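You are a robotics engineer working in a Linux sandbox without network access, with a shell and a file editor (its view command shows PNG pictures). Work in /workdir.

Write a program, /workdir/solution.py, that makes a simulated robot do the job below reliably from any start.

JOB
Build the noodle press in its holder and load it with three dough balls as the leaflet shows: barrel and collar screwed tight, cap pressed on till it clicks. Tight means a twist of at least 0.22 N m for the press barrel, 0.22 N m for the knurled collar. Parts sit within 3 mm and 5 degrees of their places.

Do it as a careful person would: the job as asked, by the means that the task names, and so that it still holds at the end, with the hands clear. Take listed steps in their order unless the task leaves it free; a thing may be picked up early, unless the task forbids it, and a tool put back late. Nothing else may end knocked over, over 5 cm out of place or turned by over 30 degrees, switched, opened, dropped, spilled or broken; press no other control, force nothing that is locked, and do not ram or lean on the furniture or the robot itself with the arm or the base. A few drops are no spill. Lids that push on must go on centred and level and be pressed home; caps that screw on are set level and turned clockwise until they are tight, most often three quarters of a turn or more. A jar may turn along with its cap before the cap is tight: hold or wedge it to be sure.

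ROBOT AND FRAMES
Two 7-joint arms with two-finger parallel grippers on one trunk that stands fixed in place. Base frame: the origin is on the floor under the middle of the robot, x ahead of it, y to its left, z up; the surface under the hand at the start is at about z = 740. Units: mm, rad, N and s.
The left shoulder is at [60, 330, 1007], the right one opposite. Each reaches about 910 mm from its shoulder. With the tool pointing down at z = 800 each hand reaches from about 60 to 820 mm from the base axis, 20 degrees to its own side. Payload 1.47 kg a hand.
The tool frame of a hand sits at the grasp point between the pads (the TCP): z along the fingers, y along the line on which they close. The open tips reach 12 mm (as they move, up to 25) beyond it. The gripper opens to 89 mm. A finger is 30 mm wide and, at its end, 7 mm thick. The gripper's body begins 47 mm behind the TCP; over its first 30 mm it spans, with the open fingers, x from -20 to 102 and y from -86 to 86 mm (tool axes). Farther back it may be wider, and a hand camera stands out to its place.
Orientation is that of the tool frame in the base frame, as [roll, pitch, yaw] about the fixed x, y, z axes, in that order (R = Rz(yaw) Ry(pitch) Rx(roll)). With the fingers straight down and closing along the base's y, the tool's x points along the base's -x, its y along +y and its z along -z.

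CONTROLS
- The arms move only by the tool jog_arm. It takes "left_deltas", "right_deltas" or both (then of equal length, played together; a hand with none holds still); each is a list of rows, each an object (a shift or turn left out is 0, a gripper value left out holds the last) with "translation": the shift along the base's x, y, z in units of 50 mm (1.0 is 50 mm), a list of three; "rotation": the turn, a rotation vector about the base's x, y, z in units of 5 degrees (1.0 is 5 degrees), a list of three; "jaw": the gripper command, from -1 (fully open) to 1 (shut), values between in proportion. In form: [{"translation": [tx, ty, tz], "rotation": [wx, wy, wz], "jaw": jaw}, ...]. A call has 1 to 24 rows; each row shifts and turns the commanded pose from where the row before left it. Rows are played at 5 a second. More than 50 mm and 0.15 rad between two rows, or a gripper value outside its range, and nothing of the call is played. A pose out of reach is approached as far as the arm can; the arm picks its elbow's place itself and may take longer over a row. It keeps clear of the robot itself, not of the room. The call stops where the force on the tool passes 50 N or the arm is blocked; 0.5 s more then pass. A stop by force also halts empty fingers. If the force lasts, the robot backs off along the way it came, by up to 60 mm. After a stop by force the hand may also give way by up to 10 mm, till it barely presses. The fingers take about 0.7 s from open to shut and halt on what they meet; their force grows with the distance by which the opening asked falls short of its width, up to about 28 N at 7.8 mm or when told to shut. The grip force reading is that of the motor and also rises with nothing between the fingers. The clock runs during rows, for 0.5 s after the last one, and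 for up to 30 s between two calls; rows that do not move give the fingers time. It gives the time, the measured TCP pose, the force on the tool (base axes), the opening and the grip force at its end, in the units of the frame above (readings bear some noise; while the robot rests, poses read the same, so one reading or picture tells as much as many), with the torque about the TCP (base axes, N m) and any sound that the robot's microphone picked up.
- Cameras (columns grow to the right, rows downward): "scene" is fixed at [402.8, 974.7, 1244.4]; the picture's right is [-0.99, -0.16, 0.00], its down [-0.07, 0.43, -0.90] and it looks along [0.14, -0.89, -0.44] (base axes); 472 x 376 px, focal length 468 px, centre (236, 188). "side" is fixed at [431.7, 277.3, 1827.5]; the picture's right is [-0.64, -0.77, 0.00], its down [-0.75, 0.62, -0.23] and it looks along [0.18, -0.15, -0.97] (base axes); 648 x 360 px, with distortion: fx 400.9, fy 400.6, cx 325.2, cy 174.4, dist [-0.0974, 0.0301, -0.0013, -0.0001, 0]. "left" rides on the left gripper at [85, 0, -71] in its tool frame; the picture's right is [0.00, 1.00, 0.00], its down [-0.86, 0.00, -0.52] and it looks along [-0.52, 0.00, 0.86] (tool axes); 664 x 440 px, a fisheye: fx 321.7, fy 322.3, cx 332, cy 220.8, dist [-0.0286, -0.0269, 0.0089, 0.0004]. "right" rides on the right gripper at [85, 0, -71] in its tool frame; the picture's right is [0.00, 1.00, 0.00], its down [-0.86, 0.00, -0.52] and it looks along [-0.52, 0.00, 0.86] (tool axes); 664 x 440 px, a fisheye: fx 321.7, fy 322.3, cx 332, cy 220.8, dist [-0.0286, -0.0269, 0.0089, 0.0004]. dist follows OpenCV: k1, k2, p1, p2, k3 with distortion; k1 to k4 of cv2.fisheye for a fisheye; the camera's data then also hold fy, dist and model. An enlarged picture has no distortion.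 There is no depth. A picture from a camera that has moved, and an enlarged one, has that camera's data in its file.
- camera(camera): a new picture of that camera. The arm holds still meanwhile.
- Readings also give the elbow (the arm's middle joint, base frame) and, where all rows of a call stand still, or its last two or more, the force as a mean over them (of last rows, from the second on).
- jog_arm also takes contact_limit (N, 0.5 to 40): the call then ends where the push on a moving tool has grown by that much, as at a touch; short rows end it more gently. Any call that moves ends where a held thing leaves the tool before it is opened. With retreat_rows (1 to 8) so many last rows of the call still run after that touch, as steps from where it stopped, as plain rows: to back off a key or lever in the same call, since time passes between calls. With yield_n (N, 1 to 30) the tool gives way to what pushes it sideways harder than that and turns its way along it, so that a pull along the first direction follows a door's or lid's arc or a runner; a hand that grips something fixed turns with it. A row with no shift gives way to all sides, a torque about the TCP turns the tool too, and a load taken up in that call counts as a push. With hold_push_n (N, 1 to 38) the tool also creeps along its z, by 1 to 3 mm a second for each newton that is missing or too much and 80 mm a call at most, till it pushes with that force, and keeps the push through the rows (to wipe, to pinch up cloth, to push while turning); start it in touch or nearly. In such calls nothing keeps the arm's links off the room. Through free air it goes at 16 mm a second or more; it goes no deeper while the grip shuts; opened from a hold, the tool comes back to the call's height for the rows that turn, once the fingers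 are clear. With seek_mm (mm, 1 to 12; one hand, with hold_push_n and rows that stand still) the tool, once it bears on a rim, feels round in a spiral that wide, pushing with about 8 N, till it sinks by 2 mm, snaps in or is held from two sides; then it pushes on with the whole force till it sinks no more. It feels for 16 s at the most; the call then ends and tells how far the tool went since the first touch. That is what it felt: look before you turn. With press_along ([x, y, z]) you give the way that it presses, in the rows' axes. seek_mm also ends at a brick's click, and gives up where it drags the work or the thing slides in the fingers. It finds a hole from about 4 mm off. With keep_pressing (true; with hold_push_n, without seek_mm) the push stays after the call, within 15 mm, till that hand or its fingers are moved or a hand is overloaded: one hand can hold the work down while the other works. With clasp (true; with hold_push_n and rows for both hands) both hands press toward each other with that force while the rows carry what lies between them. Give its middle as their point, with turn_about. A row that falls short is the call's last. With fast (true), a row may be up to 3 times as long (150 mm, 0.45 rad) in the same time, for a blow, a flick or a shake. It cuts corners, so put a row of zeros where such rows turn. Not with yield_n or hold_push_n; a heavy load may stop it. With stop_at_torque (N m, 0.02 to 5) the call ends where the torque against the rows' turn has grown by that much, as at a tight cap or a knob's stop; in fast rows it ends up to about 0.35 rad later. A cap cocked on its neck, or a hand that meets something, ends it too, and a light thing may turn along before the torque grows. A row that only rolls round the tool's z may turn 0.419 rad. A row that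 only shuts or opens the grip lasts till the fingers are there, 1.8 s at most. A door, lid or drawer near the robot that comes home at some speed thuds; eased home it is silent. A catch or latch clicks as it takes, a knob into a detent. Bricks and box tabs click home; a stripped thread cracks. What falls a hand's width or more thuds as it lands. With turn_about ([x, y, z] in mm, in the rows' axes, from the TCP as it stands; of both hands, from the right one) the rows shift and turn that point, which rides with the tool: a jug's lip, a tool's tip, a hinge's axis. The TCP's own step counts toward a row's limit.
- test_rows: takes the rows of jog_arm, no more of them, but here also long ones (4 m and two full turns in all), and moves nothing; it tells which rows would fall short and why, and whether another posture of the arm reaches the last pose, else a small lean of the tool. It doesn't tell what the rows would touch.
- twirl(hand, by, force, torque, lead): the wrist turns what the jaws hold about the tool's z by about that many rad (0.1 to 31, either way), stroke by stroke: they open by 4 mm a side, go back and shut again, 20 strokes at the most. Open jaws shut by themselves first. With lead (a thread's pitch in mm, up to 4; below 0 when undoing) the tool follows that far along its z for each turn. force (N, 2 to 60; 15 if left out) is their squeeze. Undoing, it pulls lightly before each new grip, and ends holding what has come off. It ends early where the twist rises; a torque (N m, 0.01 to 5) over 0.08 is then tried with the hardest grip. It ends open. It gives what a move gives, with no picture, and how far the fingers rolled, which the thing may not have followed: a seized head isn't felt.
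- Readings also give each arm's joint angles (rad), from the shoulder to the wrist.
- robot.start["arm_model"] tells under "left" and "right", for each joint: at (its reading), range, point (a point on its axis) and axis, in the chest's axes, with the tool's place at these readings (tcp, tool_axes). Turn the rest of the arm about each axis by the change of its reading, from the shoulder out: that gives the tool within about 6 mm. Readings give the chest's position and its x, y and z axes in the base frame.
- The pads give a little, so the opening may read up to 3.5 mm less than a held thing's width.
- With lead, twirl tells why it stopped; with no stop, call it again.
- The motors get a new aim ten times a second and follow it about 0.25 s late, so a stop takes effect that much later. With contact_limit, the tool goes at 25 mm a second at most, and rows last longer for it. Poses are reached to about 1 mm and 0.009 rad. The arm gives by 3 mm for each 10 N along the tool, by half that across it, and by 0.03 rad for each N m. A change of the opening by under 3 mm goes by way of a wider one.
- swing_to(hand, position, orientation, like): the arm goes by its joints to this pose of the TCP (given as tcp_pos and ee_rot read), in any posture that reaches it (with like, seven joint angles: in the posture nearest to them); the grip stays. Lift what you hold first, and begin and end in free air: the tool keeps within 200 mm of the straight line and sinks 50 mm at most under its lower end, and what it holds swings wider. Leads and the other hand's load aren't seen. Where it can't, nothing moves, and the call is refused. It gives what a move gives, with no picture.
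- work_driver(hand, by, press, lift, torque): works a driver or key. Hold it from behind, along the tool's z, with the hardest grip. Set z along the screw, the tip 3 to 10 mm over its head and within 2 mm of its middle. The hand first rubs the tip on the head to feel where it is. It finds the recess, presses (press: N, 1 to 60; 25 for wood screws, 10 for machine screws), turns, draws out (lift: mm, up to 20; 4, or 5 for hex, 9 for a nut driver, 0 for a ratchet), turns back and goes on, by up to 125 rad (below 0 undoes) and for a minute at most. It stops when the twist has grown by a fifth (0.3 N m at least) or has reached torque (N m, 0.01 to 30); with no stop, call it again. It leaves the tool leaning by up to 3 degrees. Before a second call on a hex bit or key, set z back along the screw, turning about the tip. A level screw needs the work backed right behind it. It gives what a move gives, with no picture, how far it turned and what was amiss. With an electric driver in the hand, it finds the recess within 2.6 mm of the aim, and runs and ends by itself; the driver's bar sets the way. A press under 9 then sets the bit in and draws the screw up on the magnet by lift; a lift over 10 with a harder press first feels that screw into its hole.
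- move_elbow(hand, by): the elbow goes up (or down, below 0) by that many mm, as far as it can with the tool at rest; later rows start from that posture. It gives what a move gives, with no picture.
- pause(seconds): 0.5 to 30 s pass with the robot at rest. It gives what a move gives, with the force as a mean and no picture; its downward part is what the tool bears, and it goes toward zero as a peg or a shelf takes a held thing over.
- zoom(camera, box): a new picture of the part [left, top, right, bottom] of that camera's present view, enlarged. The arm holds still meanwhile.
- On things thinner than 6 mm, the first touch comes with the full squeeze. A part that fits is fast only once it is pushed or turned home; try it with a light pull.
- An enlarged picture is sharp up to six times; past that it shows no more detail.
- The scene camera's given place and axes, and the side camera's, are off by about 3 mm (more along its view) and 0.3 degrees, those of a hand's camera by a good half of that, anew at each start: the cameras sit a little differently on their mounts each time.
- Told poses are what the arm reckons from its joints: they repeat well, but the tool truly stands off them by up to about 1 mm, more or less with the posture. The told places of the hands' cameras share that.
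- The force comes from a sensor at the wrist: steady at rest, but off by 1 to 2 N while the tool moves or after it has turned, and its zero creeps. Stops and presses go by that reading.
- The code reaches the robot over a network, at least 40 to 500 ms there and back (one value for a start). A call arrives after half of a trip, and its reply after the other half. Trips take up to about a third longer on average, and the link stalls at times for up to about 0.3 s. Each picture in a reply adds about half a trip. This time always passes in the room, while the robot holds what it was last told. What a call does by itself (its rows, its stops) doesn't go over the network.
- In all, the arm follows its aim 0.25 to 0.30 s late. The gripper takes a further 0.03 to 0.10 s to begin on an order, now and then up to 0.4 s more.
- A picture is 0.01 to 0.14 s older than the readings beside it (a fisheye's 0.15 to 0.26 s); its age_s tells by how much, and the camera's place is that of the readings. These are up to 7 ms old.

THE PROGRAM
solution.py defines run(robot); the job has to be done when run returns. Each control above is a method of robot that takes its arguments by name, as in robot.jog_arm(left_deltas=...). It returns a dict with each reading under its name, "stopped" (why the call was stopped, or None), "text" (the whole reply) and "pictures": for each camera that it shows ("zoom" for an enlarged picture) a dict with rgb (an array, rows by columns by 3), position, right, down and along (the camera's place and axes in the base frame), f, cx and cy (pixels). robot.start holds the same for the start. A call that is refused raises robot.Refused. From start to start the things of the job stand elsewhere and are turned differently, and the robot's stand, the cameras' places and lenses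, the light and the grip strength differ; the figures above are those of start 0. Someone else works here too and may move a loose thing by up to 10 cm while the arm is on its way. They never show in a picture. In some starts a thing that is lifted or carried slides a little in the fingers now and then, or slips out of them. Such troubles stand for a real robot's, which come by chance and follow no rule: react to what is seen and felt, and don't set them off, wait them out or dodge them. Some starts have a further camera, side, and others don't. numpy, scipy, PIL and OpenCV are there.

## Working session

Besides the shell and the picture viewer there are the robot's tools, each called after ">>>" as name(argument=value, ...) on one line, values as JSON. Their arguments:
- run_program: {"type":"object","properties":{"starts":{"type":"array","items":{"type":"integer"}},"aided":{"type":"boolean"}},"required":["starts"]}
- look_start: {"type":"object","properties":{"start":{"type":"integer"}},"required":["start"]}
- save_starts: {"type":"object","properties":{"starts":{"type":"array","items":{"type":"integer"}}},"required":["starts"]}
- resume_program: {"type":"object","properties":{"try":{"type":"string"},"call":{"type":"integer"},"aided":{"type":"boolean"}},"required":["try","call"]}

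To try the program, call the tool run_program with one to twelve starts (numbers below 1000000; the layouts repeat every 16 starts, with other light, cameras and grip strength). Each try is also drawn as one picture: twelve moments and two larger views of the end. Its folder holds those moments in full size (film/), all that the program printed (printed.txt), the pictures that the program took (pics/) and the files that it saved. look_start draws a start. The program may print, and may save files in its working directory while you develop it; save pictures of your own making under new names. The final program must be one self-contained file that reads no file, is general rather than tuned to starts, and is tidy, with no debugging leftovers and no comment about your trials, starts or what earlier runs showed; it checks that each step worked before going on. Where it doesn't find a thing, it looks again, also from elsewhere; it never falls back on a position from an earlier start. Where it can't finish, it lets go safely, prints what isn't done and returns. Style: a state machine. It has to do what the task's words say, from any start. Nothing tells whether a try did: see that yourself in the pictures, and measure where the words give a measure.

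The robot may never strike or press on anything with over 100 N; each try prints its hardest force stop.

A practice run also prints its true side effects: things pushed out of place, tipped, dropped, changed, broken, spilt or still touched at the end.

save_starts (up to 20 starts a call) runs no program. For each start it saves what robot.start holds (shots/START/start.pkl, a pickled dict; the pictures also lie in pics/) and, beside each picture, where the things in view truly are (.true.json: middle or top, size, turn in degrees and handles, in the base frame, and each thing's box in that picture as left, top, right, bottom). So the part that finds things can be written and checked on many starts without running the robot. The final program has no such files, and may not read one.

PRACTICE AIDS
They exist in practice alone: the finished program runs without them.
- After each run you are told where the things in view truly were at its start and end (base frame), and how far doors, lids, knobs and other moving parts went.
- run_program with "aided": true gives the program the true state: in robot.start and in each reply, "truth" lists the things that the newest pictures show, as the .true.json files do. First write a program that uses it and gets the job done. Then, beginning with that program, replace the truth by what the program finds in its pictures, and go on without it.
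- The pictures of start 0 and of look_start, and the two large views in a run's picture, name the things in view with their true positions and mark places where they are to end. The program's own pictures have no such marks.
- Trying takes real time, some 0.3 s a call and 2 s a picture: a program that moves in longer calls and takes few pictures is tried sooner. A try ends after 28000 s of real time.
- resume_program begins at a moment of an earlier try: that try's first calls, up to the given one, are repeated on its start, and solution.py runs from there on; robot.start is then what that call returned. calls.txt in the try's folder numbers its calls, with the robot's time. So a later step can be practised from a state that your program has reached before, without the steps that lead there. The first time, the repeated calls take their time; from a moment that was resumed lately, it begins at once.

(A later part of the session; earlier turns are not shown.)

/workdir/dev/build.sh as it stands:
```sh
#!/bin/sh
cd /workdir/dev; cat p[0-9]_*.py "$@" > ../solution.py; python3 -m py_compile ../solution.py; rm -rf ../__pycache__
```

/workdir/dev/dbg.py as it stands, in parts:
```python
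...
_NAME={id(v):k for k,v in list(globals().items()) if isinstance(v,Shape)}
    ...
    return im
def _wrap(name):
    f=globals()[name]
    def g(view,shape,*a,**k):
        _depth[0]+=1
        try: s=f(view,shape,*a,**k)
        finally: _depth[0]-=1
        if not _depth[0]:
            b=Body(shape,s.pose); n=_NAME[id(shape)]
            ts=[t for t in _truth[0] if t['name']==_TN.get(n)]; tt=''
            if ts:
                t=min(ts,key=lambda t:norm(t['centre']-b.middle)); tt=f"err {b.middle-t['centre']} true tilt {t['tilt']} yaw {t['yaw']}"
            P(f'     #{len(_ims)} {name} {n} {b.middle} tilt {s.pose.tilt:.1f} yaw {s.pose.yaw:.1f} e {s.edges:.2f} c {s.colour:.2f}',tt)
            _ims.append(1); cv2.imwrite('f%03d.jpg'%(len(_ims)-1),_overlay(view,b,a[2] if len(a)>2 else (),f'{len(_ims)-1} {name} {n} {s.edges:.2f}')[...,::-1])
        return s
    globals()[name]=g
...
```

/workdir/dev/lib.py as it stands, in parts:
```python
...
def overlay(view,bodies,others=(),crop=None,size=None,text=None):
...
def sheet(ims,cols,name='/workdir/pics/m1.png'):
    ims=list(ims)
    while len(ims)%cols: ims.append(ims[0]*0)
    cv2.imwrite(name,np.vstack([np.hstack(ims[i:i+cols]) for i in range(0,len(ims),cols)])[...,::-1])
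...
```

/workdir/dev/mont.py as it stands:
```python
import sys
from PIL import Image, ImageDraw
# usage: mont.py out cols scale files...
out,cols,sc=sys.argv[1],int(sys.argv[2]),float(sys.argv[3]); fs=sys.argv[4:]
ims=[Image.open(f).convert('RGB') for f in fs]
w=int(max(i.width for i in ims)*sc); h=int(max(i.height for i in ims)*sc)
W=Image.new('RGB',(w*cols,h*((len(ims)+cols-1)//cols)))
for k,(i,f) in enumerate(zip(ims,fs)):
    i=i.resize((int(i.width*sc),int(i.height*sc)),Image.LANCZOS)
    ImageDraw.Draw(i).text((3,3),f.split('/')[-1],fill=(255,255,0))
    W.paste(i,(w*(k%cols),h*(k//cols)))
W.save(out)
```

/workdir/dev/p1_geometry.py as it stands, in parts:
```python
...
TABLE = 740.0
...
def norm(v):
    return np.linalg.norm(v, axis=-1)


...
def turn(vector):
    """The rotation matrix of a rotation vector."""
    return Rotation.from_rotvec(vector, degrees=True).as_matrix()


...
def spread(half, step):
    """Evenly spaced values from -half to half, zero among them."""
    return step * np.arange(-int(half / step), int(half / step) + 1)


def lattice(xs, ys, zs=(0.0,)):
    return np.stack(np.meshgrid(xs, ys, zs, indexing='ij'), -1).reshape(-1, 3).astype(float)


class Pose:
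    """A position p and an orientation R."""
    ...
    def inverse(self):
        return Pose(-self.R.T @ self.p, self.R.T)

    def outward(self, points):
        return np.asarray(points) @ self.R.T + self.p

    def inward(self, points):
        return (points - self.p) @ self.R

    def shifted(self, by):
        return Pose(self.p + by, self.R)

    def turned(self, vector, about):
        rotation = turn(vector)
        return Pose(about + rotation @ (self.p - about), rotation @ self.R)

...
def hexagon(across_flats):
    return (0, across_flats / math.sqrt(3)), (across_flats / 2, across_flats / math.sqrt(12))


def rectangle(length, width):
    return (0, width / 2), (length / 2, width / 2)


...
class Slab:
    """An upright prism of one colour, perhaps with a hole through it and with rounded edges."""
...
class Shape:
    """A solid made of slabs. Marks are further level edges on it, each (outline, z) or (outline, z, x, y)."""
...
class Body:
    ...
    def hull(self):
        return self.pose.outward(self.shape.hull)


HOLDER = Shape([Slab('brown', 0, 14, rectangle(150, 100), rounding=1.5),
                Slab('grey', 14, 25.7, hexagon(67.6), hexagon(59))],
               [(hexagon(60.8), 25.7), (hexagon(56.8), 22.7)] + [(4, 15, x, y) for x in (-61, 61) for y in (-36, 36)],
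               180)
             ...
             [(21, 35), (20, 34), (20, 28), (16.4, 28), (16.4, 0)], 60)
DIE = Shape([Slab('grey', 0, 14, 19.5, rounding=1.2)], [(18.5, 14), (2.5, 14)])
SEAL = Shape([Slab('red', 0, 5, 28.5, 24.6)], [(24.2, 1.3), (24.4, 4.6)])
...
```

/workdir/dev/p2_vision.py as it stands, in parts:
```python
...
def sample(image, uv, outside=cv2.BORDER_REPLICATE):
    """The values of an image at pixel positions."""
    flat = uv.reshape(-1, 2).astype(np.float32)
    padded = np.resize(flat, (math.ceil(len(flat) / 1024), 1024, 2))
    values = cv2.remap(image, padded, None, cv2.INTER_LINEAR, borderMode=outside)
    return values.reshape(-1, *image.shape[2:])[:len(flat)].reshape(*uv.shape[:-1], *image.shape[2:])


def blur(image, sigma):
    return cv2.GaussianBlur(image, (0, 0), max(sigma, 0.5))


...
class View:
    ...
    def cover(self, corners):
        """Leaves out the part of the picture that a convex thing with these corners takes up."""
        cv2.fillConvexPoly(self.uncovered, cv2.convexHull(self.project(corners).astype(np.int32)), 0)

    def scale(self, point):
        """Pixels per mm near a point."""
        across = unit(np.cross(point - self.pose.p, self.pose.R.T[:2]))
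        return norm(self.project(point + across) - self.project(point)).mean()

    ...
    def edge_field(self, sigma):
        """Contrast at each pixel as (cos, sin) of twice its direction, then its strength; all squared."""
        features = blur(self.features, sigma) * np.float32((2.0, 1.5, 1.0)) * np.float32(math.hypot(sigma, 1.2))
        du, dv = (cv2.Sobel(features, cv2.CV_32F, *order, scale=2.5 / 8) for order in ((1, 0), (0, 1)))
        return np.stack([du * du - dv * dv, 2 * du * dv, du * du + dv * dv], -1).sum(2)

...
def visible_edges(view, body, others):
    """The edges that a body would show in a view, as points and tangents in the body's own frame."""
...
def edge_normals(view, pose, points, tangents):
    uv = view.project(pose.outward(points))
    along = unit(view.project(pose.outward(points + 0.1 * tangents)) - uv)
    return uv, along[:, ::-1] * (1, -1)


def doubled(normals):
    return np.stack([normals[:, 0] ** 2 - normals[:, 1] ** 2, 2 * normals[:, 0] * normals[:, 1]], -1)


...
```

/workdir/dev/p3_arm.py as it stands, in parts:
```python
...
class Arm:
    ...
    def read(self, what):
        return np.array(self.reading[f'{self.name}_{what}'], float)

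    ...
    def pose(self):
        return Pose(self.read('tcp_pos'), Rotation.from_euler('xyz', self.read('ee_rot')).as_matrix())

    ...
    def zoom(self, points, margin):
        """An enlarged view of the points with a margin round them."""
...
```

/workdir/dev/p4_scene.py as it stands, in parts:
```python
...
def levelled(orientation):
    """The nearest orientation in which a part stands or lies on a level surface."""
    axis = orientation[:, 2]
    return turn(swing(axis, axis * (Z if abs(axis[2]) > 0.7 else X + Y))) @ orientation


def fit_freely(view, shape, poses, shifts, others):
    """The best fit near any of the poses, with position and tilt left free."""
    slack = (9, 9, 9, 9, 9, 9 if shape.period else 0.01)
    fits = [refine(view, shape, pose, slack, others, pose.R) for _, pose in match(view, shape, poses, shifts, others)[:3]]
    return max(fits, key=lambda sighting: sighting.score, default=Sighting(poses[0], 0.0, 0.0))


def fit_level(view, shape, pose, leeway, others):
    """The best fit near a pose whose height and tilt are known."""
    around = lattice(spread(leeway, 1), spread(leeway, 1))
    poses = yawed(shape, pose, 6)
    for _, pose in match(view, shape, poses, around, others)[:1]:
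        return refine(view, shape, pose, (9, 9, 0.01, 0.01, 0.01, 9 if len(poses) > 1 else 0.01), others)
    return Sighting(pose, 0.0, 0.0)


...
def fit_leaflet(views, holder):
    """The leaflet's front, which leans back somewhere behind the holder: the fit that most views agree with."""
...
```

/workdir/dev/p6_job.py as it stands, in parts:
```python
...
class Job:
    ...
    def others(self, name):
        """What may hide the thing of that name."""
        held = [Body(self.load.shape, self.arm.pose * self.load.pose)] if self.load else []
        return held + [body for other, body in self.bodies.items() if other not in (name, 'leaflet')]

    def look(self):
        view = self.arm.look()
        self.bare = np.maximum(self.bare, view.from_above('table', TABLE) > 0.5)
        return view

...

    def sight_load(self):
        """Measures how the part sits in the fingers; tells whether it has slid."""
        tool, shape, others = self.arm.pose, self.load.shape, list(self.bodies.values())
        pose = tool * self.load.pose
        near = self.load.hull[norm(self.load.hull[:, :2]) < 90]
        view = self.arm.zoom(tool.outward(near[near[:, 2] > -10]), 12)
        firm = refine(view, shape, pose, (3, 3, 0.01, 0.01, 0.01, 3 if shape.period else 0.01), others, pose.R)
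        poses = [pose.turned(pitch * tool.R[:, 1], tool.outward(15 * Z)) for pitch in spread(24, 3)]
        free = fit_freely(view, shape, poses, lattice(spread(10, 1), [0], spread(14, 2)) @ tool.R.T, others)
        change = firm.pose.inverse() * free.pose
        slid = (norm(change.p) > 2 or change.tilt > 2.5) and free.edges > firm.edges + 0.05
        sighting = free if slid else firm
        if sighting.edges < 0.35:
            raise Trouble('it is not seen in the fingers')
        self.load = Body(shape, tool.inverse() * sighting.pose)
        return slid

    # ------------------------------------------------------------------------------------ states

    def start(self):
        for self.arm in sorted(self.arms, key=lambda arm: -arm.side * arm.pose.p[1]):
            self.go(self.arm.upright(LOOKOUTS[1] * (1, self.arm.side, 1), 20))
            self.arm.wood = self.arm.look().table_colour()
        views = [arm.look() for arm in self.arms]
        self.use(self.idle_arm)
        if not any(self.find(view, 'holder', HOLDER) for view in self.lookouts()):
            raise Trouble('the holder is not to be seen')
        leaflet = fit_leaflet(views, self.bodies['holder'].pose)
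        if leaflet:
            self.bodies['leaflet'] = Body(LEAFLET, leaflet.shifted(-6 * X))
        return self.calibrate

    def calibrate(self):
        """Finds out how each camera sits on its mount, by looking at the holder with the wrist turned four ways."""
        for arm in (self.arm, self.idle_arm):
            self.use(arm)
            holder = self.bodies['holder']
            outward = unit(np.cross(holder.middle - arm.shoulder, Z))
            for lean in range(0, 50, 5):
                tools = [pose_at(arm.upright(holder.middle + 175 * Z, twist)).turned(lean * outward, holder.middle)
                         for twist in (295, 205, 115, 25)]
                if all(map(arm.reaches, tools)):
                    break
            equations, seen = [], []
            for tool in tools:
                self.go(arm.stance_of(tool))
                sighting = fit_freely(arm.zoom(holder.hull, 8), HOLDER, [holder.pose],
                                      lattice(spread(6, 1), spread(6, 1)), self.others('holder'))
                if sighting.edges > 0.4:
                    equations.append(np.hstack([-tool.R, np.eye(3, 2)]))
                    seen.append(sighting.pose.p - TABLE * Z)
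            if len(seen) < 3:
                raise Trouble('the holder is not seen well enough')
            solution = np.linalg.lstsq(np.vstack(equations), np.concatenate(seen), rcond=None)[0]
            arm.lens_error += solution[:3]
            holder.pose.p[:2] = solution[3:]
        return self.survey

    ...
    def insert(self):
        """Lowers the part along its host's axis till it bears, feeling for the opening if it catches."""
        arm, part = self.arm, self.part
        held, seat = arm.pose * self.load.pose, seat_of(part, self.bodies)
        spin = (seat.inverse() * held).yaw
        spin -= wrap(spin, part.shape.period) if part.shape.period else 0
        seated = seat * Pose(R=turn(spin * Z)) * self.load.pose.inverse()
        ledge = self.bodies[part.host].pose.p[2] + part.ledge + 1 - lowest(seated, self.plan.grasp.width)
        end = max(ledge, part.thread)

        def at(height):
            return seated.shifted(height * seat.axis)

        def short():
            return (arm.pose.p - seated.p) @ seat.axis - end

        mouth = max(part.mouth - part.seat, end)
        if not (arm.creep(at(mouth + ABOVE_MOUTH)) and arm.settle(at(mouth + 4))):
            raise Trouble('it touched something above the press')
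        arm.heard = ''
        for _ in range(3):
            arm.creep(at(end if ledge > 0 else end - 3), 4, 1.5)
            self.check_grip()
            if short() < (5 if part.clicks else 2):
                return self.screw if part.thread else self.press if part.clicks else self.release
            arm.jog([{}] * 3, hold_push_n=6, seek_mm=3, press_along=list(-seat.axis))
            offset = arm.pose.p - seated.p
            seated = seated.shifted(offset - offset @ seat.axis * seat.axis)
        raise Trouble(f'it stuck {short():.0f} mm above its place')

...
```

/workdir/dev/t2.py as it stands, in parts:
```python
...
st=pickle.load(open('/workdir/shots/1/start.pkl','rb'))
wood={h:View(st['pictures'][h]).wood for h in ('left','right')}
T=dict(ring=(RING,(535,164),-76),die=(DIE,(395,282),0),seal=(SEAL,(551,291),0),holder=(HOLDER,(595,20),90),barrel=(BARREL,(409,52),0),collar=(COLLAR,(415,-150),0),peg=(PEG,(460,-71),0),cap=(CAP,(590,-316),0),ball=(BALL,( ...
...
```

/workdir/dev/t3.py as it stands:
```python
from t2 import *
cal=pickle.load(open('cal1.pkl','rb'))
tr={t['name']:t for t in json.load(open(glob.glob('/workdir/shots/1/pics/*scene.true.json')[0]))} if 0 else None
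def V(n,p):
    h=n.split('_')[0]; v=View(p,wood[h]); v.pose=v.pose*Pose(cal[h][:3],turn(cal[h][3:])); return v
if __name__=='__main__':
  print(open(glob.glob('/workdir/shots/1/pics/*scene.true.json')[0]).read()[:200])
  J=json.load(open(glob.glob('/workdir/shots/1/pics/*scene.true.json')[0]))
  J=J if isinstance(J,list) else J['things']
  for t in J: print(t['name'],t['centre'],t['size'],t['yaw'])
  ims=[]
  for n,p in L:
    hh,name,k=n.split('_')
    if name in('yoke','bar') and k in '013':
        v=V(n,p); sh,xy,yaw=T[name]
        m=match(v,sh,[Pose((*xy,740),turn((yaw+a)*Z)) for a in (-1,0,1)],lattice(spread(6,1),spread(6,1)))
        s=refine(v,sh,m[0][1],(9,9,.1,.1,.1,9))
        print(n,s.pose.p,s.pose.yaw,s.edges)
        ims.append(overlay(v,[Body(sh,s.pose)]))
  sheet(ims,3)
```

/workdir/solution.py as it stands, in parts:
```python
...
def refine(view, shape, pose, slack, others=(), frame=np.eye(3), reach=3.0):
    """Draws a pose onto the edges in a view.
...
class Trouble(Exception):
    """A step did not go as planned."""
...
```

```bash
cd /workdir && cat runs/015_start1/out.txt | cut -c1-170; python3 dev/mont.py pics/m1.png 4 1 $(ls runs/015_start1/f0*.jpg | tail -4)
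```

```text
[2 t=0 cpu=0] start die ring
     #0 fit_loose HOLDER [598.4  20.0 748.6] tilt 1.0 yaw 89.9 e 0.71 c 0.87 
[11 t=8 cpu=4] calibrate die ring
     #1 fit_freely HOLDER [594.5  18.3 749.3] tilt 2.0 yaw 89.9 e 0.78 c 0.76 
     #2 fit_freely HOLDER [592.0  20.6 751.3] tilt 1.2 yaw 90.3 e 0.79 c 0.80 
     #3 fit_freely HOLDER [594.3  23.4 751.5] tilt 0.6 yaw 90.1 e 0.81 c 0.86 
     #4 fit_freely HOLDER [597.2  21.0 750.8] tilt 0.8 yaw 90.0 e 0.84 c 0.89 
     #5 fit_freely HOLDER [598.3  19.5 752.2] tilt 0.4 yaw 89.9 e 0.79 c 0.88 
     #6 fit_freely HOLDER [596.8  18.1 753.0] tilt 0.8 yaw 90.1 e 0.75 c 0.82 
     #7 fit_freely HOLDER [595.6  19.2 753.1] tilt 1.0 yaw 90.3 e 0.79 c 0.80 
     #8 fit_freely HOLDER [595.3  18.1 752.4] tilt 0.5 yaw 90.0 e 0.80 c 0.87 
     lens [array([ 2.7, -0.4, -2.1]), array([-0.2,  0.7, -0.2])]
[30 t=52 cpu=7] survey die ring
     #9 fit_loose YOKE [732.5 167.6 749.0] tilt 0.0 yaw 85.4 e 0.69 c 0.93 err [ 1.5 -0.4  0.0] true tilt 0 yaw -95.0
     #10 fit_loose BAR [ 717.8 -174.7  748.0] tilt 0.0 yaw 88.9 e 0.63 c 0.59 err [ 2.8 -1.7  0.0] true tilt 0 yaw -91.0
     #11 fit_loose RING [534.6 163.9 757.5] tilt 0.0 yaw 44.6 e 0.84 c 0.93 err [-0.4 -0.1  0.5] true tilt 0 yaw -76.0
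     #12 fit_loose SEAL [551.0 290.5 742.5] tilt 0.0 yaw -0.0 e 0.92 c 1.00 err [-0.0 -0.5  0.5] true tilt 0 yaw 99.0
     #13 fit_loose DIE [ 746.3 -422.4  747.0] tilt 0.0 yaw 0.0 e 0.43 c 0.90 err [ 351.3 -704.4    0.0] true tilt 0 yaw -122.0
     #14 fit_loose DIE [882.6  80.2 747.0] tilt 0.0 yaw 0.0 e 0.18 c 0.96 err [ 487.6 -201.8   -0.0] true tilt 0 yaw -122.0
     #15 fit_loose DIE [929.2 -86.4 747.0] tilt 0.0 yaw -0.0 e 0.13 c 1.00 err [ 534.2 -368.4   -0.0] true tilt 0 yaw -122.0
     #16 fit_loose DIE [ 827.9 -195.8  746.4] tilt 15.1 yaw -0.5 e 0.30 c 1.00 err [ 432.9 -477.8   -0.6] true tilt 0 yaw -122.0
     #17 fit_loose CAP [ 591.2 -319.5  750.5] tilt 0.0 yaw 0.0 e 0.91 c 0.94 err [ 1.2 -3.5  0.5] true tilt 0 yaw 12.0
     #18 fit_loose BALL [ 575.2 -110.3  753.9] tilt 0.0 yaw 0.0 e 0.92 c 1.00 err [ 1.2 -2.3 -0.1] true tilt 0 yaw -49.0
     #19 fit_loose BALL [507.9   0.3 753.8] tilt 0.0 yaw -0.0 e 0.90 c 1.00 err [-0.1 -1.7 -0.2] true tilt 0 yaw 19.0
     #20 fit_loose BALL [ 602.1 -239.7  753.9] tilt 0.0 yaw -0.0 e 0.95 c 0.85 err [ 2.1 -3.7 -0.1] true tilt 0 yaw 168.0
     #21 fit_loose PEG [459.6 -72.4 792.5] tilt 0.0 yaw 0.0 e 0.85 c 0.67 err [-0.4 -1.4  0.5] true tilt 0 yaw -15.0
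     #22 fit_loose DIE [ 751.7 -430.8  747.0] tilt 0.0 yaw 0.0 e 0.44 c 0.88 err [ 356.7 -712.8    0.0] true tilt 0 yaw -122.0
     #23 fit_loose DIE [ 743.8 -417.5  747.0] tilt 0.0 yaw 0.0 e 0.37 c 0.88 err [ 348.8 -699.5    0.0] true tilt 0 yaw -122.0
     #24 fit_loose DIE [ 749.1 -687.9  747.0] tilt 0.0 yaw 0.0 e 0.48 c 0.86 err [ 354.1 -969.9    0.0] true tilt 0 yaw -122.0
     #25 fit_loose BARREL [407.7  50.5 803.5] tilt 0.0 yaw 0.0 e 0.76 c 0.89 err [-1.3 -1.5  0.5] true tilt 0 yaw -15.0
     #26 fit_loose COLLAR [ 414.3 -152.1  747.0] tilt 0.0 yaw -0.0 e 0.90 c 1.00 err [-0.7 -2.1 -0.0] true tilt 0 yaw 91.0
     #27 fit_loose DIE [ 727.7 -491.3  763.4] tilt 3.4 yaw -0.1 e 0.44 c 0.88 err [ 332.7 -773.3   16.4] true tilt 0 yaw -122.0
     #28 fit_loose DIE [ 722.5 -415.2  761.8] tilt 12.5 yaw -0.2 e 0.43 c 0.91 err [ 327.5 -697.2   14.8] true tilt 0 yaw -122.0
     #29 fit_loose DIE [810.9 196.3 759.3] tilt 22.3 yaw 0.9 e 0.30 c 0.96 err [415.9 -85.7  12.3] true tilt 0 yaw -122.0
     #30 fit_loose DIE [ 743.8 -422.2  747.0] tilt 0.0 yaw -0.0 e 0.43 c 0.88 err [ 348.8 -704.2    0.0] true tilt 0 yaw -122.0
     #31 fit_loose DIE [ 931.5 -176.6  747.0] tilt 0.0 yaw 0.0 e 0.22 c 1.00 err [ 536.5 -458.6   -0.0] true tilt 0 yaw -122.0
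     #32 fit_loose DIE [984.7 211.5 747.0] tilt 0.0 yaw 0.0 e 0.16 c 1.00 err [589.7 -70.5  -0.0] true tilt 0 yaw -122.0
     #33 fit_loose DIE [830.2 -76.3 747.0] tilt 0.0 yaw 0.0 e 0.20 c 0.99 err [ 435.2 -358.3    0.0] true tilt 0 yaw -122.0
     #34 fit_loose DIE [393.1 282.4 747.0] tilt 0.0 yaw -0.0 e 0.92 c 0.98 err [-1.9  0.4  0.0] true tilt 0 yaw -122.0
[66 t=92 cpu=30] choose die ring
[66 t=92 cpu=30] approach die ring
     #35 fit_loose RING [535.2 164.0 757.5] tilt 0.0 yaw 44.5 e 0.85 c 0.91 err [ 0.2 -0.0  0.5] true tilt 0 yaw -76.0
     plan right cost 0.0 grasp 0.0 lean 0 twist 152 open 64 
[71 t=105 cpu=32] pick die ring
[79 t=117 cpu=32] carry die ring
     #36 refine RING [567.3 -29.3 798.4] tilt 1.9 yaw 30.5 e 0.83 c 0.70 err [ 0.3 -1.3  0.4] true tilt 1 yaw -90.0
     #37 fit_freely RING [567.1 -29.4 798.4] tilt 1.3 yaw 30.3 e 0.85 c 0.70 err [ 0.1 -1.4  0.4] true tilt 1 yaw -90.0
     #38 fit_level HOLDER [595.5  19.1 748.6] tilt 1.0 yaw 89.9 e 0.45 c 0.89 
  TROUBLE the holder is not seen where it should be
     load [-0.9 -0.0 44.4] w 47.9 twist 151
[82 t=121 cpu=33] recover die ring
[82 t=121 cpu=33] give_up die ring
```

View /workdir/pics/m1.png

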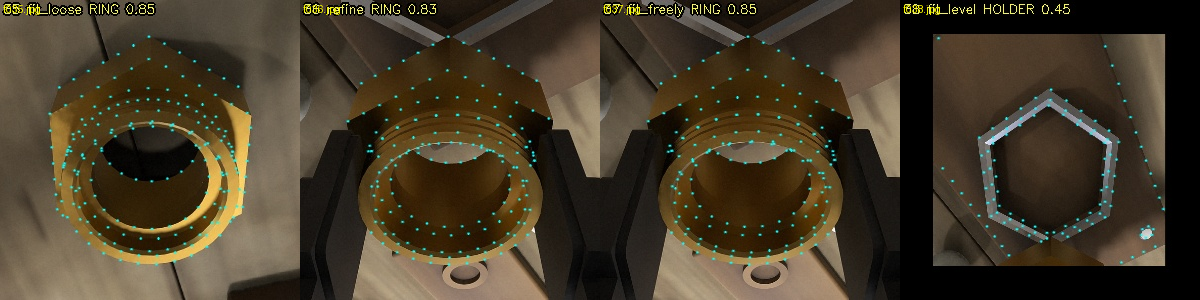

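```bash
cd /workdir/dev && cat > t11.py <<'E'
from t3 import *
views=[V(n,p) for n,p in L if n.split('_')[1]=='holder']
poses=[fit_level(v,HOLDER,Pose((595,20,740),turn(90*Z)),3,[]).pose for v in views]
def mk(x):
    return Shape([Slab('brown', 0, x[0], rectangle(x[1], x[2]), rounding=x[3]),Slab('grey', x[0], x[4], hexagon(x[5]), hexagon((x[6]+x[7])/2))],
               [(hexagon(x[6]), x[4]), (hexagon(x[7]), x[8])] + [(x[9], x[10], a, b) for a in (-x[11], x[11]) for b in (-x[12], x[12])],180)
F=[]
for v in views:
    s=v.scale(poses[0].p); f=v.edge_field(.2*s); F.append(blur(f[...,:2]/(f[...,2:]+.3**2),.2*s))
def cost(x):
    sh=mk(x); c=0
    for v,f,p in zip(views,F,poses):
        uv,n=edge_normals(v,p,*visible_edges(v,Body(sh,p),())); c-=(sample(f,uv)*doubled(n)).sum(-1).mean()
    return c/len(views)
x=np.array([14,150,100,1.5,25.7,67.6,60.8,56.8,22.7,4,15,61,36.]); best=cost(x); print(best)
for st in (1,.5,.5,.25,.12):
    for i in range(len(x)):
        for sg in (1,-1):
            while True:
                y=x.copy(); y[i]+=sg*st; c=cost(y)
                if c<best: x,best=y,c
                else: break
print(x,best)
sheet([overlay(v,[Body(mk(x),p)],crop=1.05,size=640) for v,p in list(zip(views,poses))[8:14:2]],3)
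E
python3 t11.py
```

```text
Traceback (most recent call last):
  File "/workdir/dev/t11.py", line 3, in <module>
    poses=[fit_level(v,HOLDER,Pose((595,20,740),turn(90*Z)),3,[]).pose for v in views]
           ~~~~~~~~~^^^^^^^^^^^^^^^^^^^^^^^^^^^^^^^^^^^^^^^^^^^^^
  File "/workdir/dev/p4_scene.py", line 71, in fit_level
    for _, pose in match(view, shape, poses, around, others)[:1]:
                   ~~~~~^^^^^^^^^^^^^^^^^^^^^^^^^^^^^^^^^^^^
  File "/workdir/dev/p2_vision.py", line 174, in match
    scores += 0.5 * colour_match(view, patches + shifts[:, None], colours)
                    ~~~~~~~~~~~~^^^^^^^^^^^^^^^^^^^^^^^^^^^^^^^^^^^^^^^^^^
  File "/workdir/dev/p2_vision.py", line 155, in colour_match
    found = [sample(view.like(c), uv[..., colours == c, :], cv2.BORDER_CONSTANT).sum(-1) for c in set(colours)]
                    ~~~~~~~~~^^^
  File "/workdir/dev/p2_vision.py", line 87, in like
    low, high = np.transpose(COLOURS[colour]) + self.wood
                ~~~~~~~~~~~~~~~~~~~~~~~~~~~~~~^~~~~~~~~~~
TypeError: unsupported operand type(s) for +: 'float' and 'NoneType'
```

View /workdir/pics/m1.png

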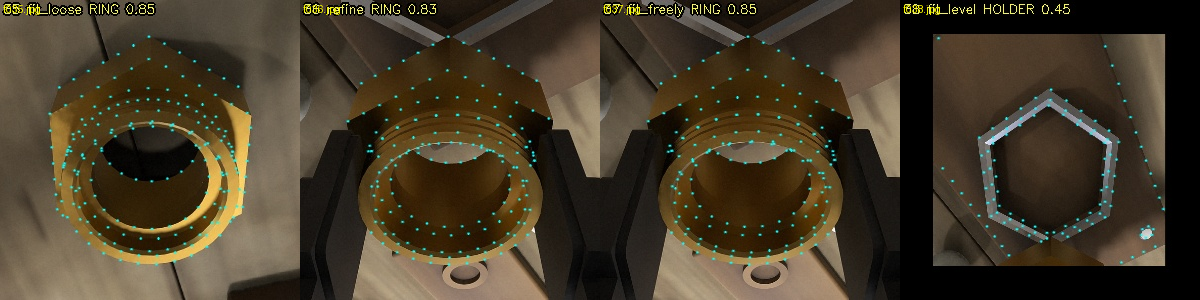

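```bash
cd /workdir/dev && sed -i "s/View(st\['pictures'\]\[h\]).wood/View(st['pictures'][h]).table_colour()/" t2.py && python3 t11.py
```

```text
-0.583211488905625
[ 16.25 149.5   99.5    2.5   25.08  67.73  60.92  57.05  21.95   4.    15.    61.    36.  ] -0.6099835914916389
```

View /workdir/pics/m1.png

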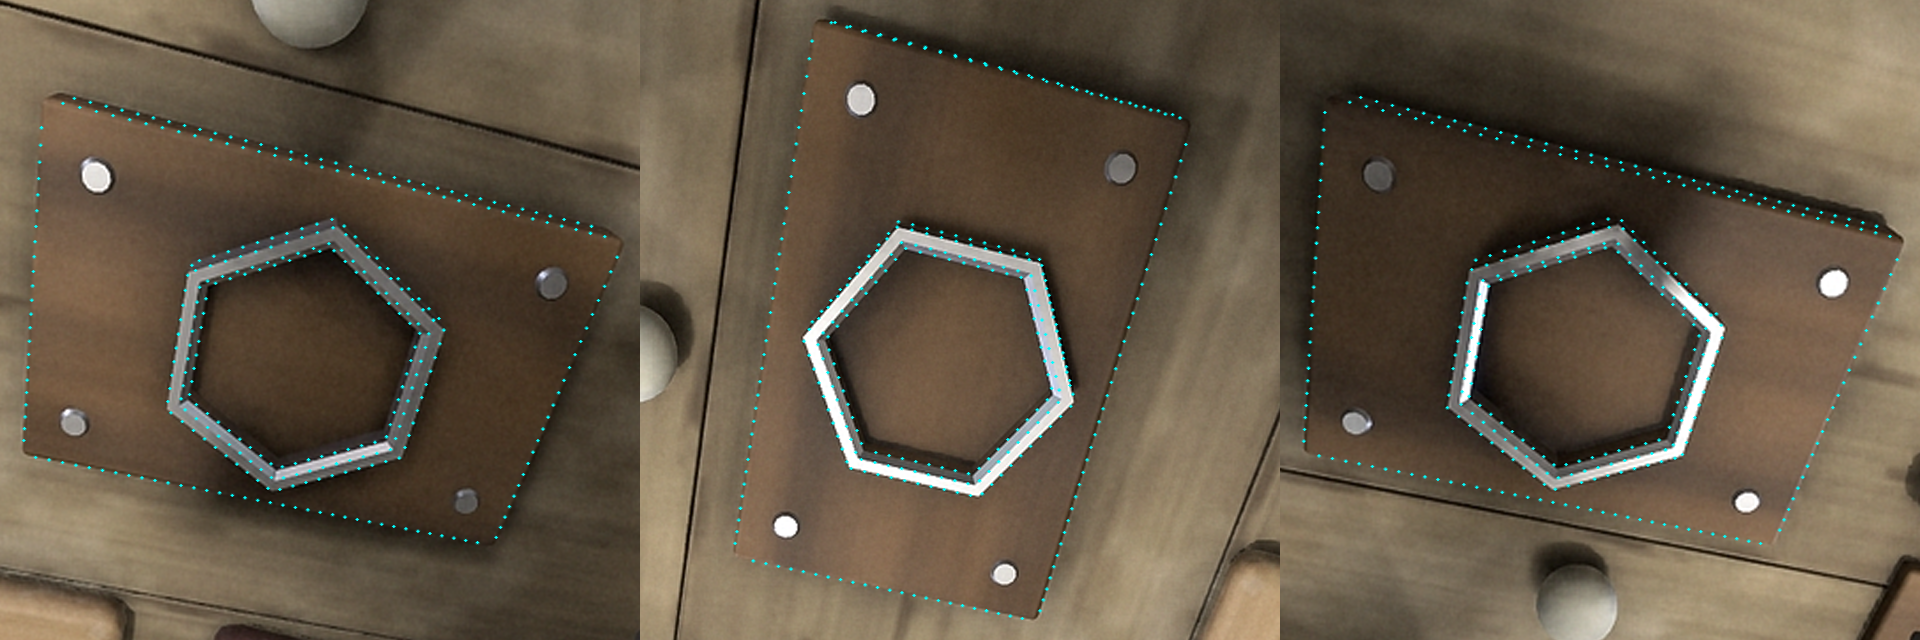

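```bash
cd /workdir/dev && python3 - <<'E'
s=open('t11.py').read()
s=s.replace("; best=cost(x); print(best)","\nx[11:]=min([(a,a-25) for a in np.arange(60,66,.5)],key=lambda a:cost(np.r_[x[:11],a])); best=cost(x)")
s=s.replace("range(len(x))","range(1,len(x))")
open('t11.py','w').write(s)
E
python3 t11.py
```

```text
[ 14.   149.87  99.87   0.75  25.2   67.47  60.92  57.05  21.95   3.75  16.25  60.12  35.  ] -0.6156112529220068
```

```bash
cd /workdir/dev && cat > ed.py <<'E'
def rep(f,*pairs):
    s=open('/workdir/dev/'+f).read()
    for a,b in zip(pairs[::2],pairs[1::2]):
        assert s.count(a)==1,(s.count(a),a)
        s=s.replace(a,b)
    open('/workdir/dev/'+f,'w').write(s)
def between(f,a,b,new):
    s=open('/workdir/dev/'+f).read(); i=s.index(a); j=s.index(b,i+1) if b else len(s)
    open('/workdir/dev/'+f,'w').write(s[:i]+new+s[j:])
E
python3 - <<'E'
from ed import *
between('p1_geometry.py',"HOLDER = Shape(","RING = ","""HOLDER = Shape([Slab('brown', 0, 14, rectangle(150, 100), rounding=0.8),
                Slab('grey', 14, 25.2, hexagon(67.6), hexagon(59))],
               [(hexagon(61), 25.2), (hexagon(57), 22)] + [(3.8, 16.2, x, y) for x in (-60, 60) for y in (-35, 35)],
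               180)
""")
rep('p4_scene.py',"def fit_level(view, shape, pose, leeway, others):","def fit_level(view, shape, pose, leeway, others, rise=0.01):",
'''whose height and tilt are known."""''','''whose tilt is known, and whose height is known to within `rise`."""''',
"(9, 9, 0.01, 0.01, 0.01, 9 if len","(9, 9, rise, 0.01, 0.01, 9 if len")
rep('p6_job.py',"""                sighting = fit_freely(arm.zoom(holder.hull, 8), HOLDER, [holder.pose],
                                      lattice(spread(6, 1), spread(6, 1)), self.others('holder'))
""","""                sighting = fit_level(arm.zoom(holder.hull, 8), HOLDER, holder.pose, 9, self.others('holder'), rise=9)
""","""        leaflet = fit_leaflet(views, self.bodies['holder'].pose)
""","""        holder = self.bodies['holder']
        holder.pose = Pose((*holder.pose.p[:2], TABLE), levelled(holder.pose.R))
        leaflet = fit_leaflet(views, holder.pose)
""","""        self.bare = np.maximum(self.bare, view.from_above""","""        if 'leaflet' in self.bodies:
            front = self.bodies['leaflet'].hull
            view.cover(front[view.pose.inward(front)[:, 2] > 0])
        self.bare = np.maximum(self.bare, view.from_above""")
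rep('p2_vision.py',"""        cv2.fillConvexPoly(""","""        if len(corners):
            cv2.fillConvexPoly(""")
E
./build.sh dbg.py
```

```text
(no output)
```

>>> run_program(starts=[1], aided=true)

```text
start 1: the program ran to its end; ended at 259 s after 141 calls; force stops 0; side effects: np ring is still touched; np seal is still touched; picture: runs/016_start1/film.png
truly, at the start (base frame, mm): six-sided die ring middle [535.0, 164.0, 757.0], turned -76.0 degrees; seven-hole die middle [395.0, 282.0, 747.0], turned -122.0 degrees; rubber seal middle [551.0, 291.0, 742.0], turned 99.0 degrees; dark handle yoke middle [731.0, 168.0, 749.0], turned -95.0 degrees; stiff dough ball middle [508.0, 2.0, 754.0], turned 19.0 degrees; stiff dough ball middle [574.0, -108.0, 754.0], turned -49.0 degrees; stiff dough ball middle [600.0, -236.0, 754.0], turned 168.0 degrees; plunger peg middle [460.0, -71.0, 792.0], turned -15.0 degrees; pale plunger bar middle [715.0, -173.0, 748.0], turned -91.0 degrees; press barrel middle [409.0, 52.0, 803.0], turned -15.0 degrees; knurled collar middle [415.0, -150.0, 747.0], turned 91.0 degrees; plunger cap middle [590.0, -316.0, 750.0], turned 12.0 degrees
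truly, at the end (base frame, mm): six-sided die ring middle [595.0, 20.0, 771.0], turned -89.0 degrees; seven-hole die middle [595.0, 20.0, 789.0], turned -137.0 degrees; rubber seal middle [596.0, 20.0, 777.0], turned 111.0 degrees; dark handle yoke middle [731.0, 168.0, 749.0], turned -95.0 degrees; stiff dough ball middle [508.0, 2.0, 754.0], turned 19.0 degrees; stiff dough ball middle [574.0, -108.0, 754.0], turned -49.0 degrees; stiff dough ball middle [600.0, -236.0, 754.0], turned 168.0 degrees; plunger peg middle [460.0, -71.0, 792.0], turned -15.0 degrees; pale plunger bar middle [715.0, -173.0, 748.0], turned -91.0 degrees; press barrel middle [409.0, 52.0, 803.0], turned -15.0 degrees; knurled collar middle [415.0, -150.0, 747.0], turned 91.0 degrees; plunger cap middle [590.0, -316.0, 750.0], turned 12.0 degrees; press leaflet middle [899.0, 5.0, 873.0], turned -90.0 degrees; purple lined steaming tray middle [580.0, -495.0, 765.0], turned -96.0 degrees
seal: it stuck 2 mm above its place
Not done: seal, barrel, yoke, collar, dough ball 1, dough ball 2, dough ball 3, peg, bar, cap
```

```bash
cd /workdir && grep lens runs/016_start1/out.txt; sed -n '/choose/,$p' runs/016_start1/out.txt | cut -c1-190 | sed 's/^ *//'
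```

```text
     lens [array([ 2.5, -0.4, -1.4]), array([-0.3,  0.8,  0.5])]
[68 t=94 cpu=30] choose die ring
[68 t=94 cpu=30] approach die ring
#37 fit_loose RING [535.3 164.2 757.5] tilt 0.0 yaw 44.5 e 0.87 c 0.92 err [0.3 0.2 0.5] true tilt 0 yaw -76.0
plan right cost 0.0 grasp 0.0 lean 0 twist 152 open 64 
[73 t=108 cpu=31] pick die ring
[81 t=120 cpu=31] carry die ring
#38 refine RING [567.9 -28.8 804.1] tilt 0.4 yaw 30.5 e 0.79 c 0.76 err [-0.1 -0.8  0.1] true tilt 1 yaw -90.0
#39 fit_freely RING [567.7 -29.3 803.5] tilt 0.4 yaw 30.5 e 0.84 c 0.74 err [-0.3 -1.3 -0.5] true tilt 1 yaw -90.0
#40 fit_level HOLDER [594.8  19.2 752.6] tilt 0.0 yaw 90.3 e 0.57 c 0.91 
load [-0.6  0.0 44.4] w 47.9 twist 150
[84 t=124 cpu=32] insert die ring
90 jog_arm {'contact_limit': 4} [595.0, 19.8, 798.4] F [1.2, 0.6, -1.9] w 47.9 touch
[90 t=136 cpu=32] release die ring
[93 t=140 cpu=32] check die ring
#41 fit_freely RING [594.9  18.7 770.6] tilt 0.1 yaw 90.3 e 0.85 c 0.87 err [ 0.9 -1.3 -0.4] true tilt 0 yaw -90.0
[94 t=140 cpu=33] choose die ring
[94 t=140 cpu=33] approach die
#42 fit_loose DIE [394.0 281.2 747.0] tilt 0.0 yaw -0.0 e 0.91 c 0.81 err [-1.0 -0.8  0.0] true tilt 0 yaw -122.0
plan left cost 0.2 grasp 0.0 lean 0 twist 143 open 55 
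[98 t=151 cpu=34] pick die
[106 t=162 cpu=34] carry die
#43 refine DIE [567.6  66.0 815.2] tilt 0.6 yaw -14.7 e 0.86 c 0.77 err [-0.4 -0.0  1.2] true tilt 1 yaw -137.0
#44 fit_freely DIE [560.9  77.2 807.0] tilt 11.7 yaw -14.1 e 0.52 c 0.98 err [-7.1 11.2 -7.0] true tilt 1 yaw -137.0
#45 fit_level RING [594.5  20.0 771.5] tilt 0.0 yaw 90.3 e 0.77 c 0.98 err [ 0.5 -0.0  0.5] true tilt 0 yaw -90.0
load [ 0.1  0.6 30.0] w 37.7 twist 148
[109 t=167 cpu=35] insert die
[114 t=176 cpu=35] release die
[117 t=179 cpu=35] check die
#46 fit_freely DIE [595.2  19.5 791.6] tilt 0.9 yaw 90.2 e 0.88 c 0.78 err [ 0.2 -0.5  2.6] true tilt 0 yaw -137.0
[118 t=179 cpu=35] choose die
[118 t=179 cpu=35] approach seal
#47 fit_loose SEAL [550.4 290.9 742.5] tilt 0.0 yaw 0.0 e 0.82 c 1.00 err [-0.6 -0.1  0.5] true tilt 0 yaw 99.0
plan left cost 0.8 grasp 0.0 lean 0 twist 95 open 73 
[121 t=186 cpu=36] pick seal
[129 t=197 cpu=36] carry seal
#48 refine SEAL [579.1  72.6 811.5] tilt 0.3 yaw 15.0 e 0.56 c 0.99 err [-0.9  0.6 -0.5] true tilt 2 yaw 114.0
#49 fit_freely SEAL [579.9  71.3 813.8] tilt 1.9 yaw 15.0 e 0.85 c 0.99 err [-0.1 -0.7  1.8] true tilt 2 yaw 114.0
#50 fit_level RING [594.2  19.7 771.5] tilt 0.0 yaw 90.1 e 0.69 c 0.82 err [ 0.2 -0.3  0.5] true tilt 0 yaw -90.0
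load [ 1.5  0.5 19.8] w 56.4 twist 131
[132 t=201 cpu=37] insert seal
136 jog_arm {'contact_limit': 4} [595.0, 22.0, 797.2] F [-0.3, 0.0, 0.5] w 56.4 touch
137 jog_arm {'hold_push_n': 6, 'seek_mm': 3} [595.8, 22.2, 796.4] F [-0.8, 0.4, 0.9] w 56.4 the left tool went since the first touch: [0.2, 0.6, -0.7] stopped in row 3 (left hand): it s
138 jog_arm {'contact_limit': 4} [596.0, 22.1, 796.4] F [-0.5, -0.2, 0.7] w 56.4 touch
139 jog_arm {'hold_push_n': 6, 'seek_mm': 3} [595.3, 22.1, 796.3] F [-3.8, -1.5, 8.6] w 56.4 the left tool went since the first touch: [-1.4, 0.5, -0.4]
140 jog_arm {'contact_limit': 4} [595.5, 22.4, 796.5] F [-1.9, -1.1, 1.7] w 56.4 touch
141 jog_arm {'hold_push_n': 6, 'seek_mm': 3} [595.8, 20.8, 796.0] F [-2.9, -0.8, 6.6] w 56.4 the left tool went since the first touch: [-0.1, -1.8, -0.6]
TROUBLE it stuck 2 mm above its place
[141 t=259 cpu=38] recover seal
[141 t=259 cpu=38] give_up seal
```

```bash
cd /workdir && python3 dev/mont.py pics/m1.png 4 1.6 runs/016_start1/f04[0346789].jpg runs/016_start1/f050.jpg; df -h /workdir | tail -1; du -sh runs/016_start1
```

```text
/dev/vda        252G  2.5G   79G   4% /
41M	runs/016_start1
```

View /workdir/pics/m1.png

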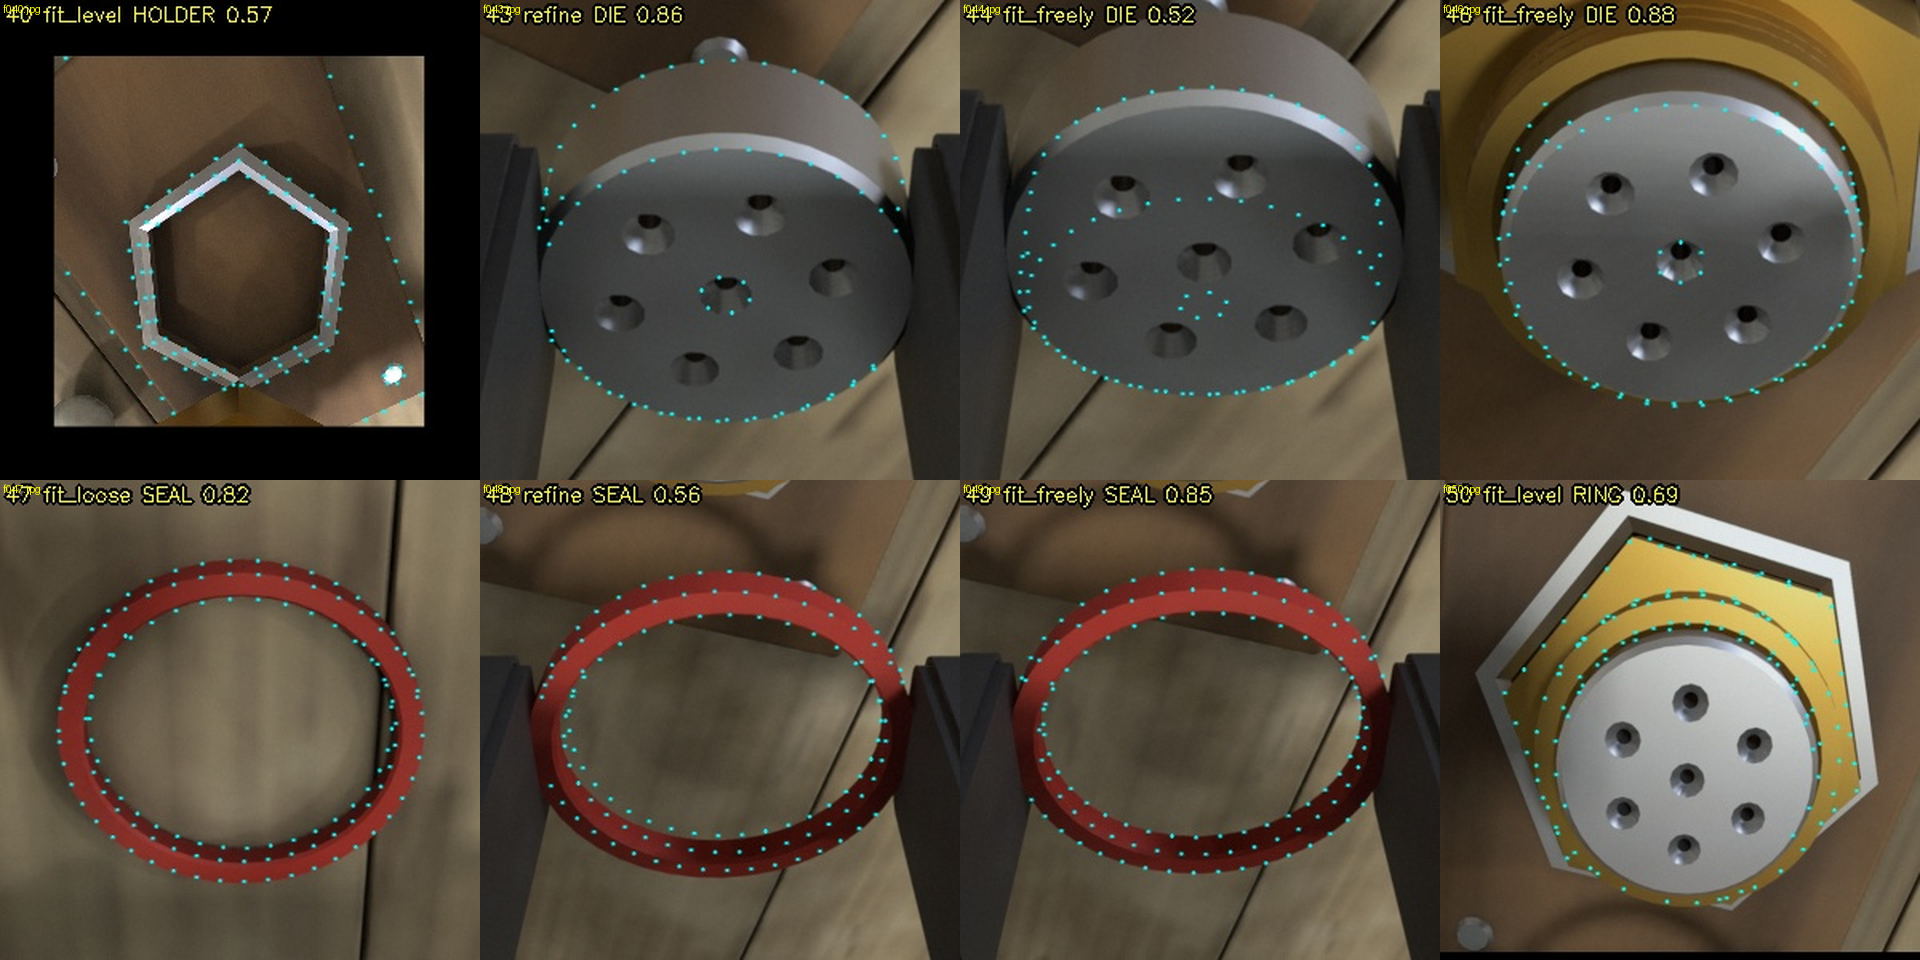

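```bash
cd /workdir/dev && python3 - <<'E'
from ed import *
rep('p1_geometry.py',"[(18.5, 14), (2.5, 14)]","[(19.5, 12.8), (18.5, 14), (2.5, 14)]")
between('p6_job.py',"    def sight_load","    # ------------------------------------------------------------------------------------ states",'''    def sight_load(self):
        """Measures how the part sits in the fingers. Unless it has slid, the grasp tells its height best."""
        tool, shape, others = self.arm.pose, self.load.shape, list(self.bodies.values())
        pose = tool * self.load.pose
        near = self.load.hull[norm(self.load.hull[:, :2]) < 90]
        view = self.arm.zoom(tool.outward(near[near[:, 2] > -10]), 12)
        firm = refine(view, shape, pose, (3, 3, 2, 1, 1, 3 if shape.period else 0.01), others, pose.R)
        poses = [pose.turned(pitch * tool.R[:, 1], tool.outward(15 * Z)) for pitch in spread(24, 3)]
        slid = fit_freely(view, shape, poses, lattice(spread(10, 1), [0], spread(14, 2)) @ tool.R.T, others)
        sighting = slid if slid.edges > firm.edges + 0.05 else firm
        if sighting.edges < 0.35:
            raise Trouble('it is not seen in the fingers')
        sunk = (pose.p - sighting.pose.p) @ pose.axis
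        self.load = Body(shape, tool.inverse() * sighting.pose.shifted(sunk * pose.axis * (abs(sunk) < 3)))

''')
rep('p6_job.py',"(5 if part.clicks else 2)","(5 if part.clicks else 3)")
rep('dbg.py',"            _ims.append(1);","""            pickle.dump((name,n,cv2.imencode('.jpg',view.rgb,[1,97,cv2.IMWRITE_JPEG_SAMPLING_FACTOR,cv2.IMWRITE_JPEG_SAMPLING_FACTOR_444])[1],cv2.imencode('.png',view.uncovered)[1],_flat([view.pose,view.focal,view.centre,view.fisheye,view.wood]),_flat(a),k,_flat(s.pose),ts),open('f%03d.pkl'%len(_ims),'wb'))
            _ims.append(1);""","def _wrap(name):","""def _flat(x):
    if isinstance(x,Pose): return ('Pose',x.p,x.R)
    if isinstance(x,Body): return ('Body',_NAME[id(x.shape)],x.pose.p,x.pose.R)
    return [_flat(y) for y in x] if isinstance(x,(list,tuple)) else x
def _wrap(name):""")
E
cat > resume.sh <<'E'
#!/bin/sh
# resume.sh RUN CALL
cd /workdir/dev; ./build.sh dbg.py $3; python3 -c "print('_RESUME=',repr(open('/workdir/runs/$1/s$2.pkl','rb').read()))" >> ../solution.py
E
chmod +x resume.sh; ./resume.sh 016_start1 118; sed -n '1,3p;115,120p' ../runs/016_start1/calls.txt | cut -c1-150
```

```text
1 0.1 s camera
2 0.4 s camera
3 2.1 s jog_arm
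115 176.8 s jog_arm
116 178.3 s jog_arm
117 179.4 s jog_arm
118 179.5 s zoom
119 181.5 s jog_arm
120 185.5 s jog_arm
```

>>> resume_program(try="016_start1", call=118, aided=true)

```text
start 1: the program ran to its end; ended at 762 s after 220 calls; force stops 0; side effects: none; picture: runs/017_start1/film.png
truly, at the start (base frame, mm): six-sided die ring middle [535.0, 164.0, 757.0], turned -76.0 degrees; seven-hole die middle [395.0, 282.0, 747.0], turned -122.0 degrees; rubber seal middle [551.0, 291.0, 742.0], turned 99.0 degrees; dark handle yoke middle [731.0, 168.0, 749.0], turned -95.0 degrees; stiff dough ball middle [508.0, 2.0, 754.0], turned 19.0 degrees; stiff dough ball middle [574.0, -108.0, 754.0], turned -49.0 degrees; stiff dough ball middle [600.0, -236.0, 754.0], turned 168.0 degrees; plunger peg middle [460.0, -71.0, 792.0], turned -15.0 degrees; pale plunger bar middle [715.0, -173.0, 748.0], turned -91.0 degrees; press barrel middle [409.0, 52.0, 803.0], turned -15.0 degrees; knurled collar middle [415.0, -150.0, 747.0], turned 91.0 degrees; plunger cap middle [590.0, -316.0, 750.0], turned 12.0 degrees
truly, at the end (base frame, mm): six-sided die ring middle [595.0, 20.0, 771.0], turned -90.0 degrees; seven-hole die middle [595.0, 20.0, 789.0], turned -138.0 degrees; rubber seal middle [595.0, 19.0, 776.0], turned 114.0 degrees; dark handle yoke middle [595.0, 20.0, 880.0], turned 88.0 degrees; stiff dough ball middle [590.0, 19.0, 836.0], turned 22.0 degrees; stiff dough ball middle [599.0, 21.0, 810.0], turned 9.0 degrees; stiff dough ball middle [599.0, 21.0, 863.0], turned 29.0 degrees; plunger peg middle [460.0, -71.0, 792.0], turned -15.0 degrees; pale plunger bar middle [715.0, -173.0, 748.0], turned -91.0 degrees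; press barrel middle [595.0, 20.0, 842.0], turned -24.0 degrees; knurled collar middle [595.0, 20.0, 896.0], turned 95.0 degrees; plunger cap middle [590.0, -316.0, 750.0], turned 12.0 degrees; press leaflet middle [899.0, 5.0, 873.0], turned -90.0 degrees
dough ball 3: the right arm fell short of its aim
Not done: dough ball 3, peg, bar, cap
```

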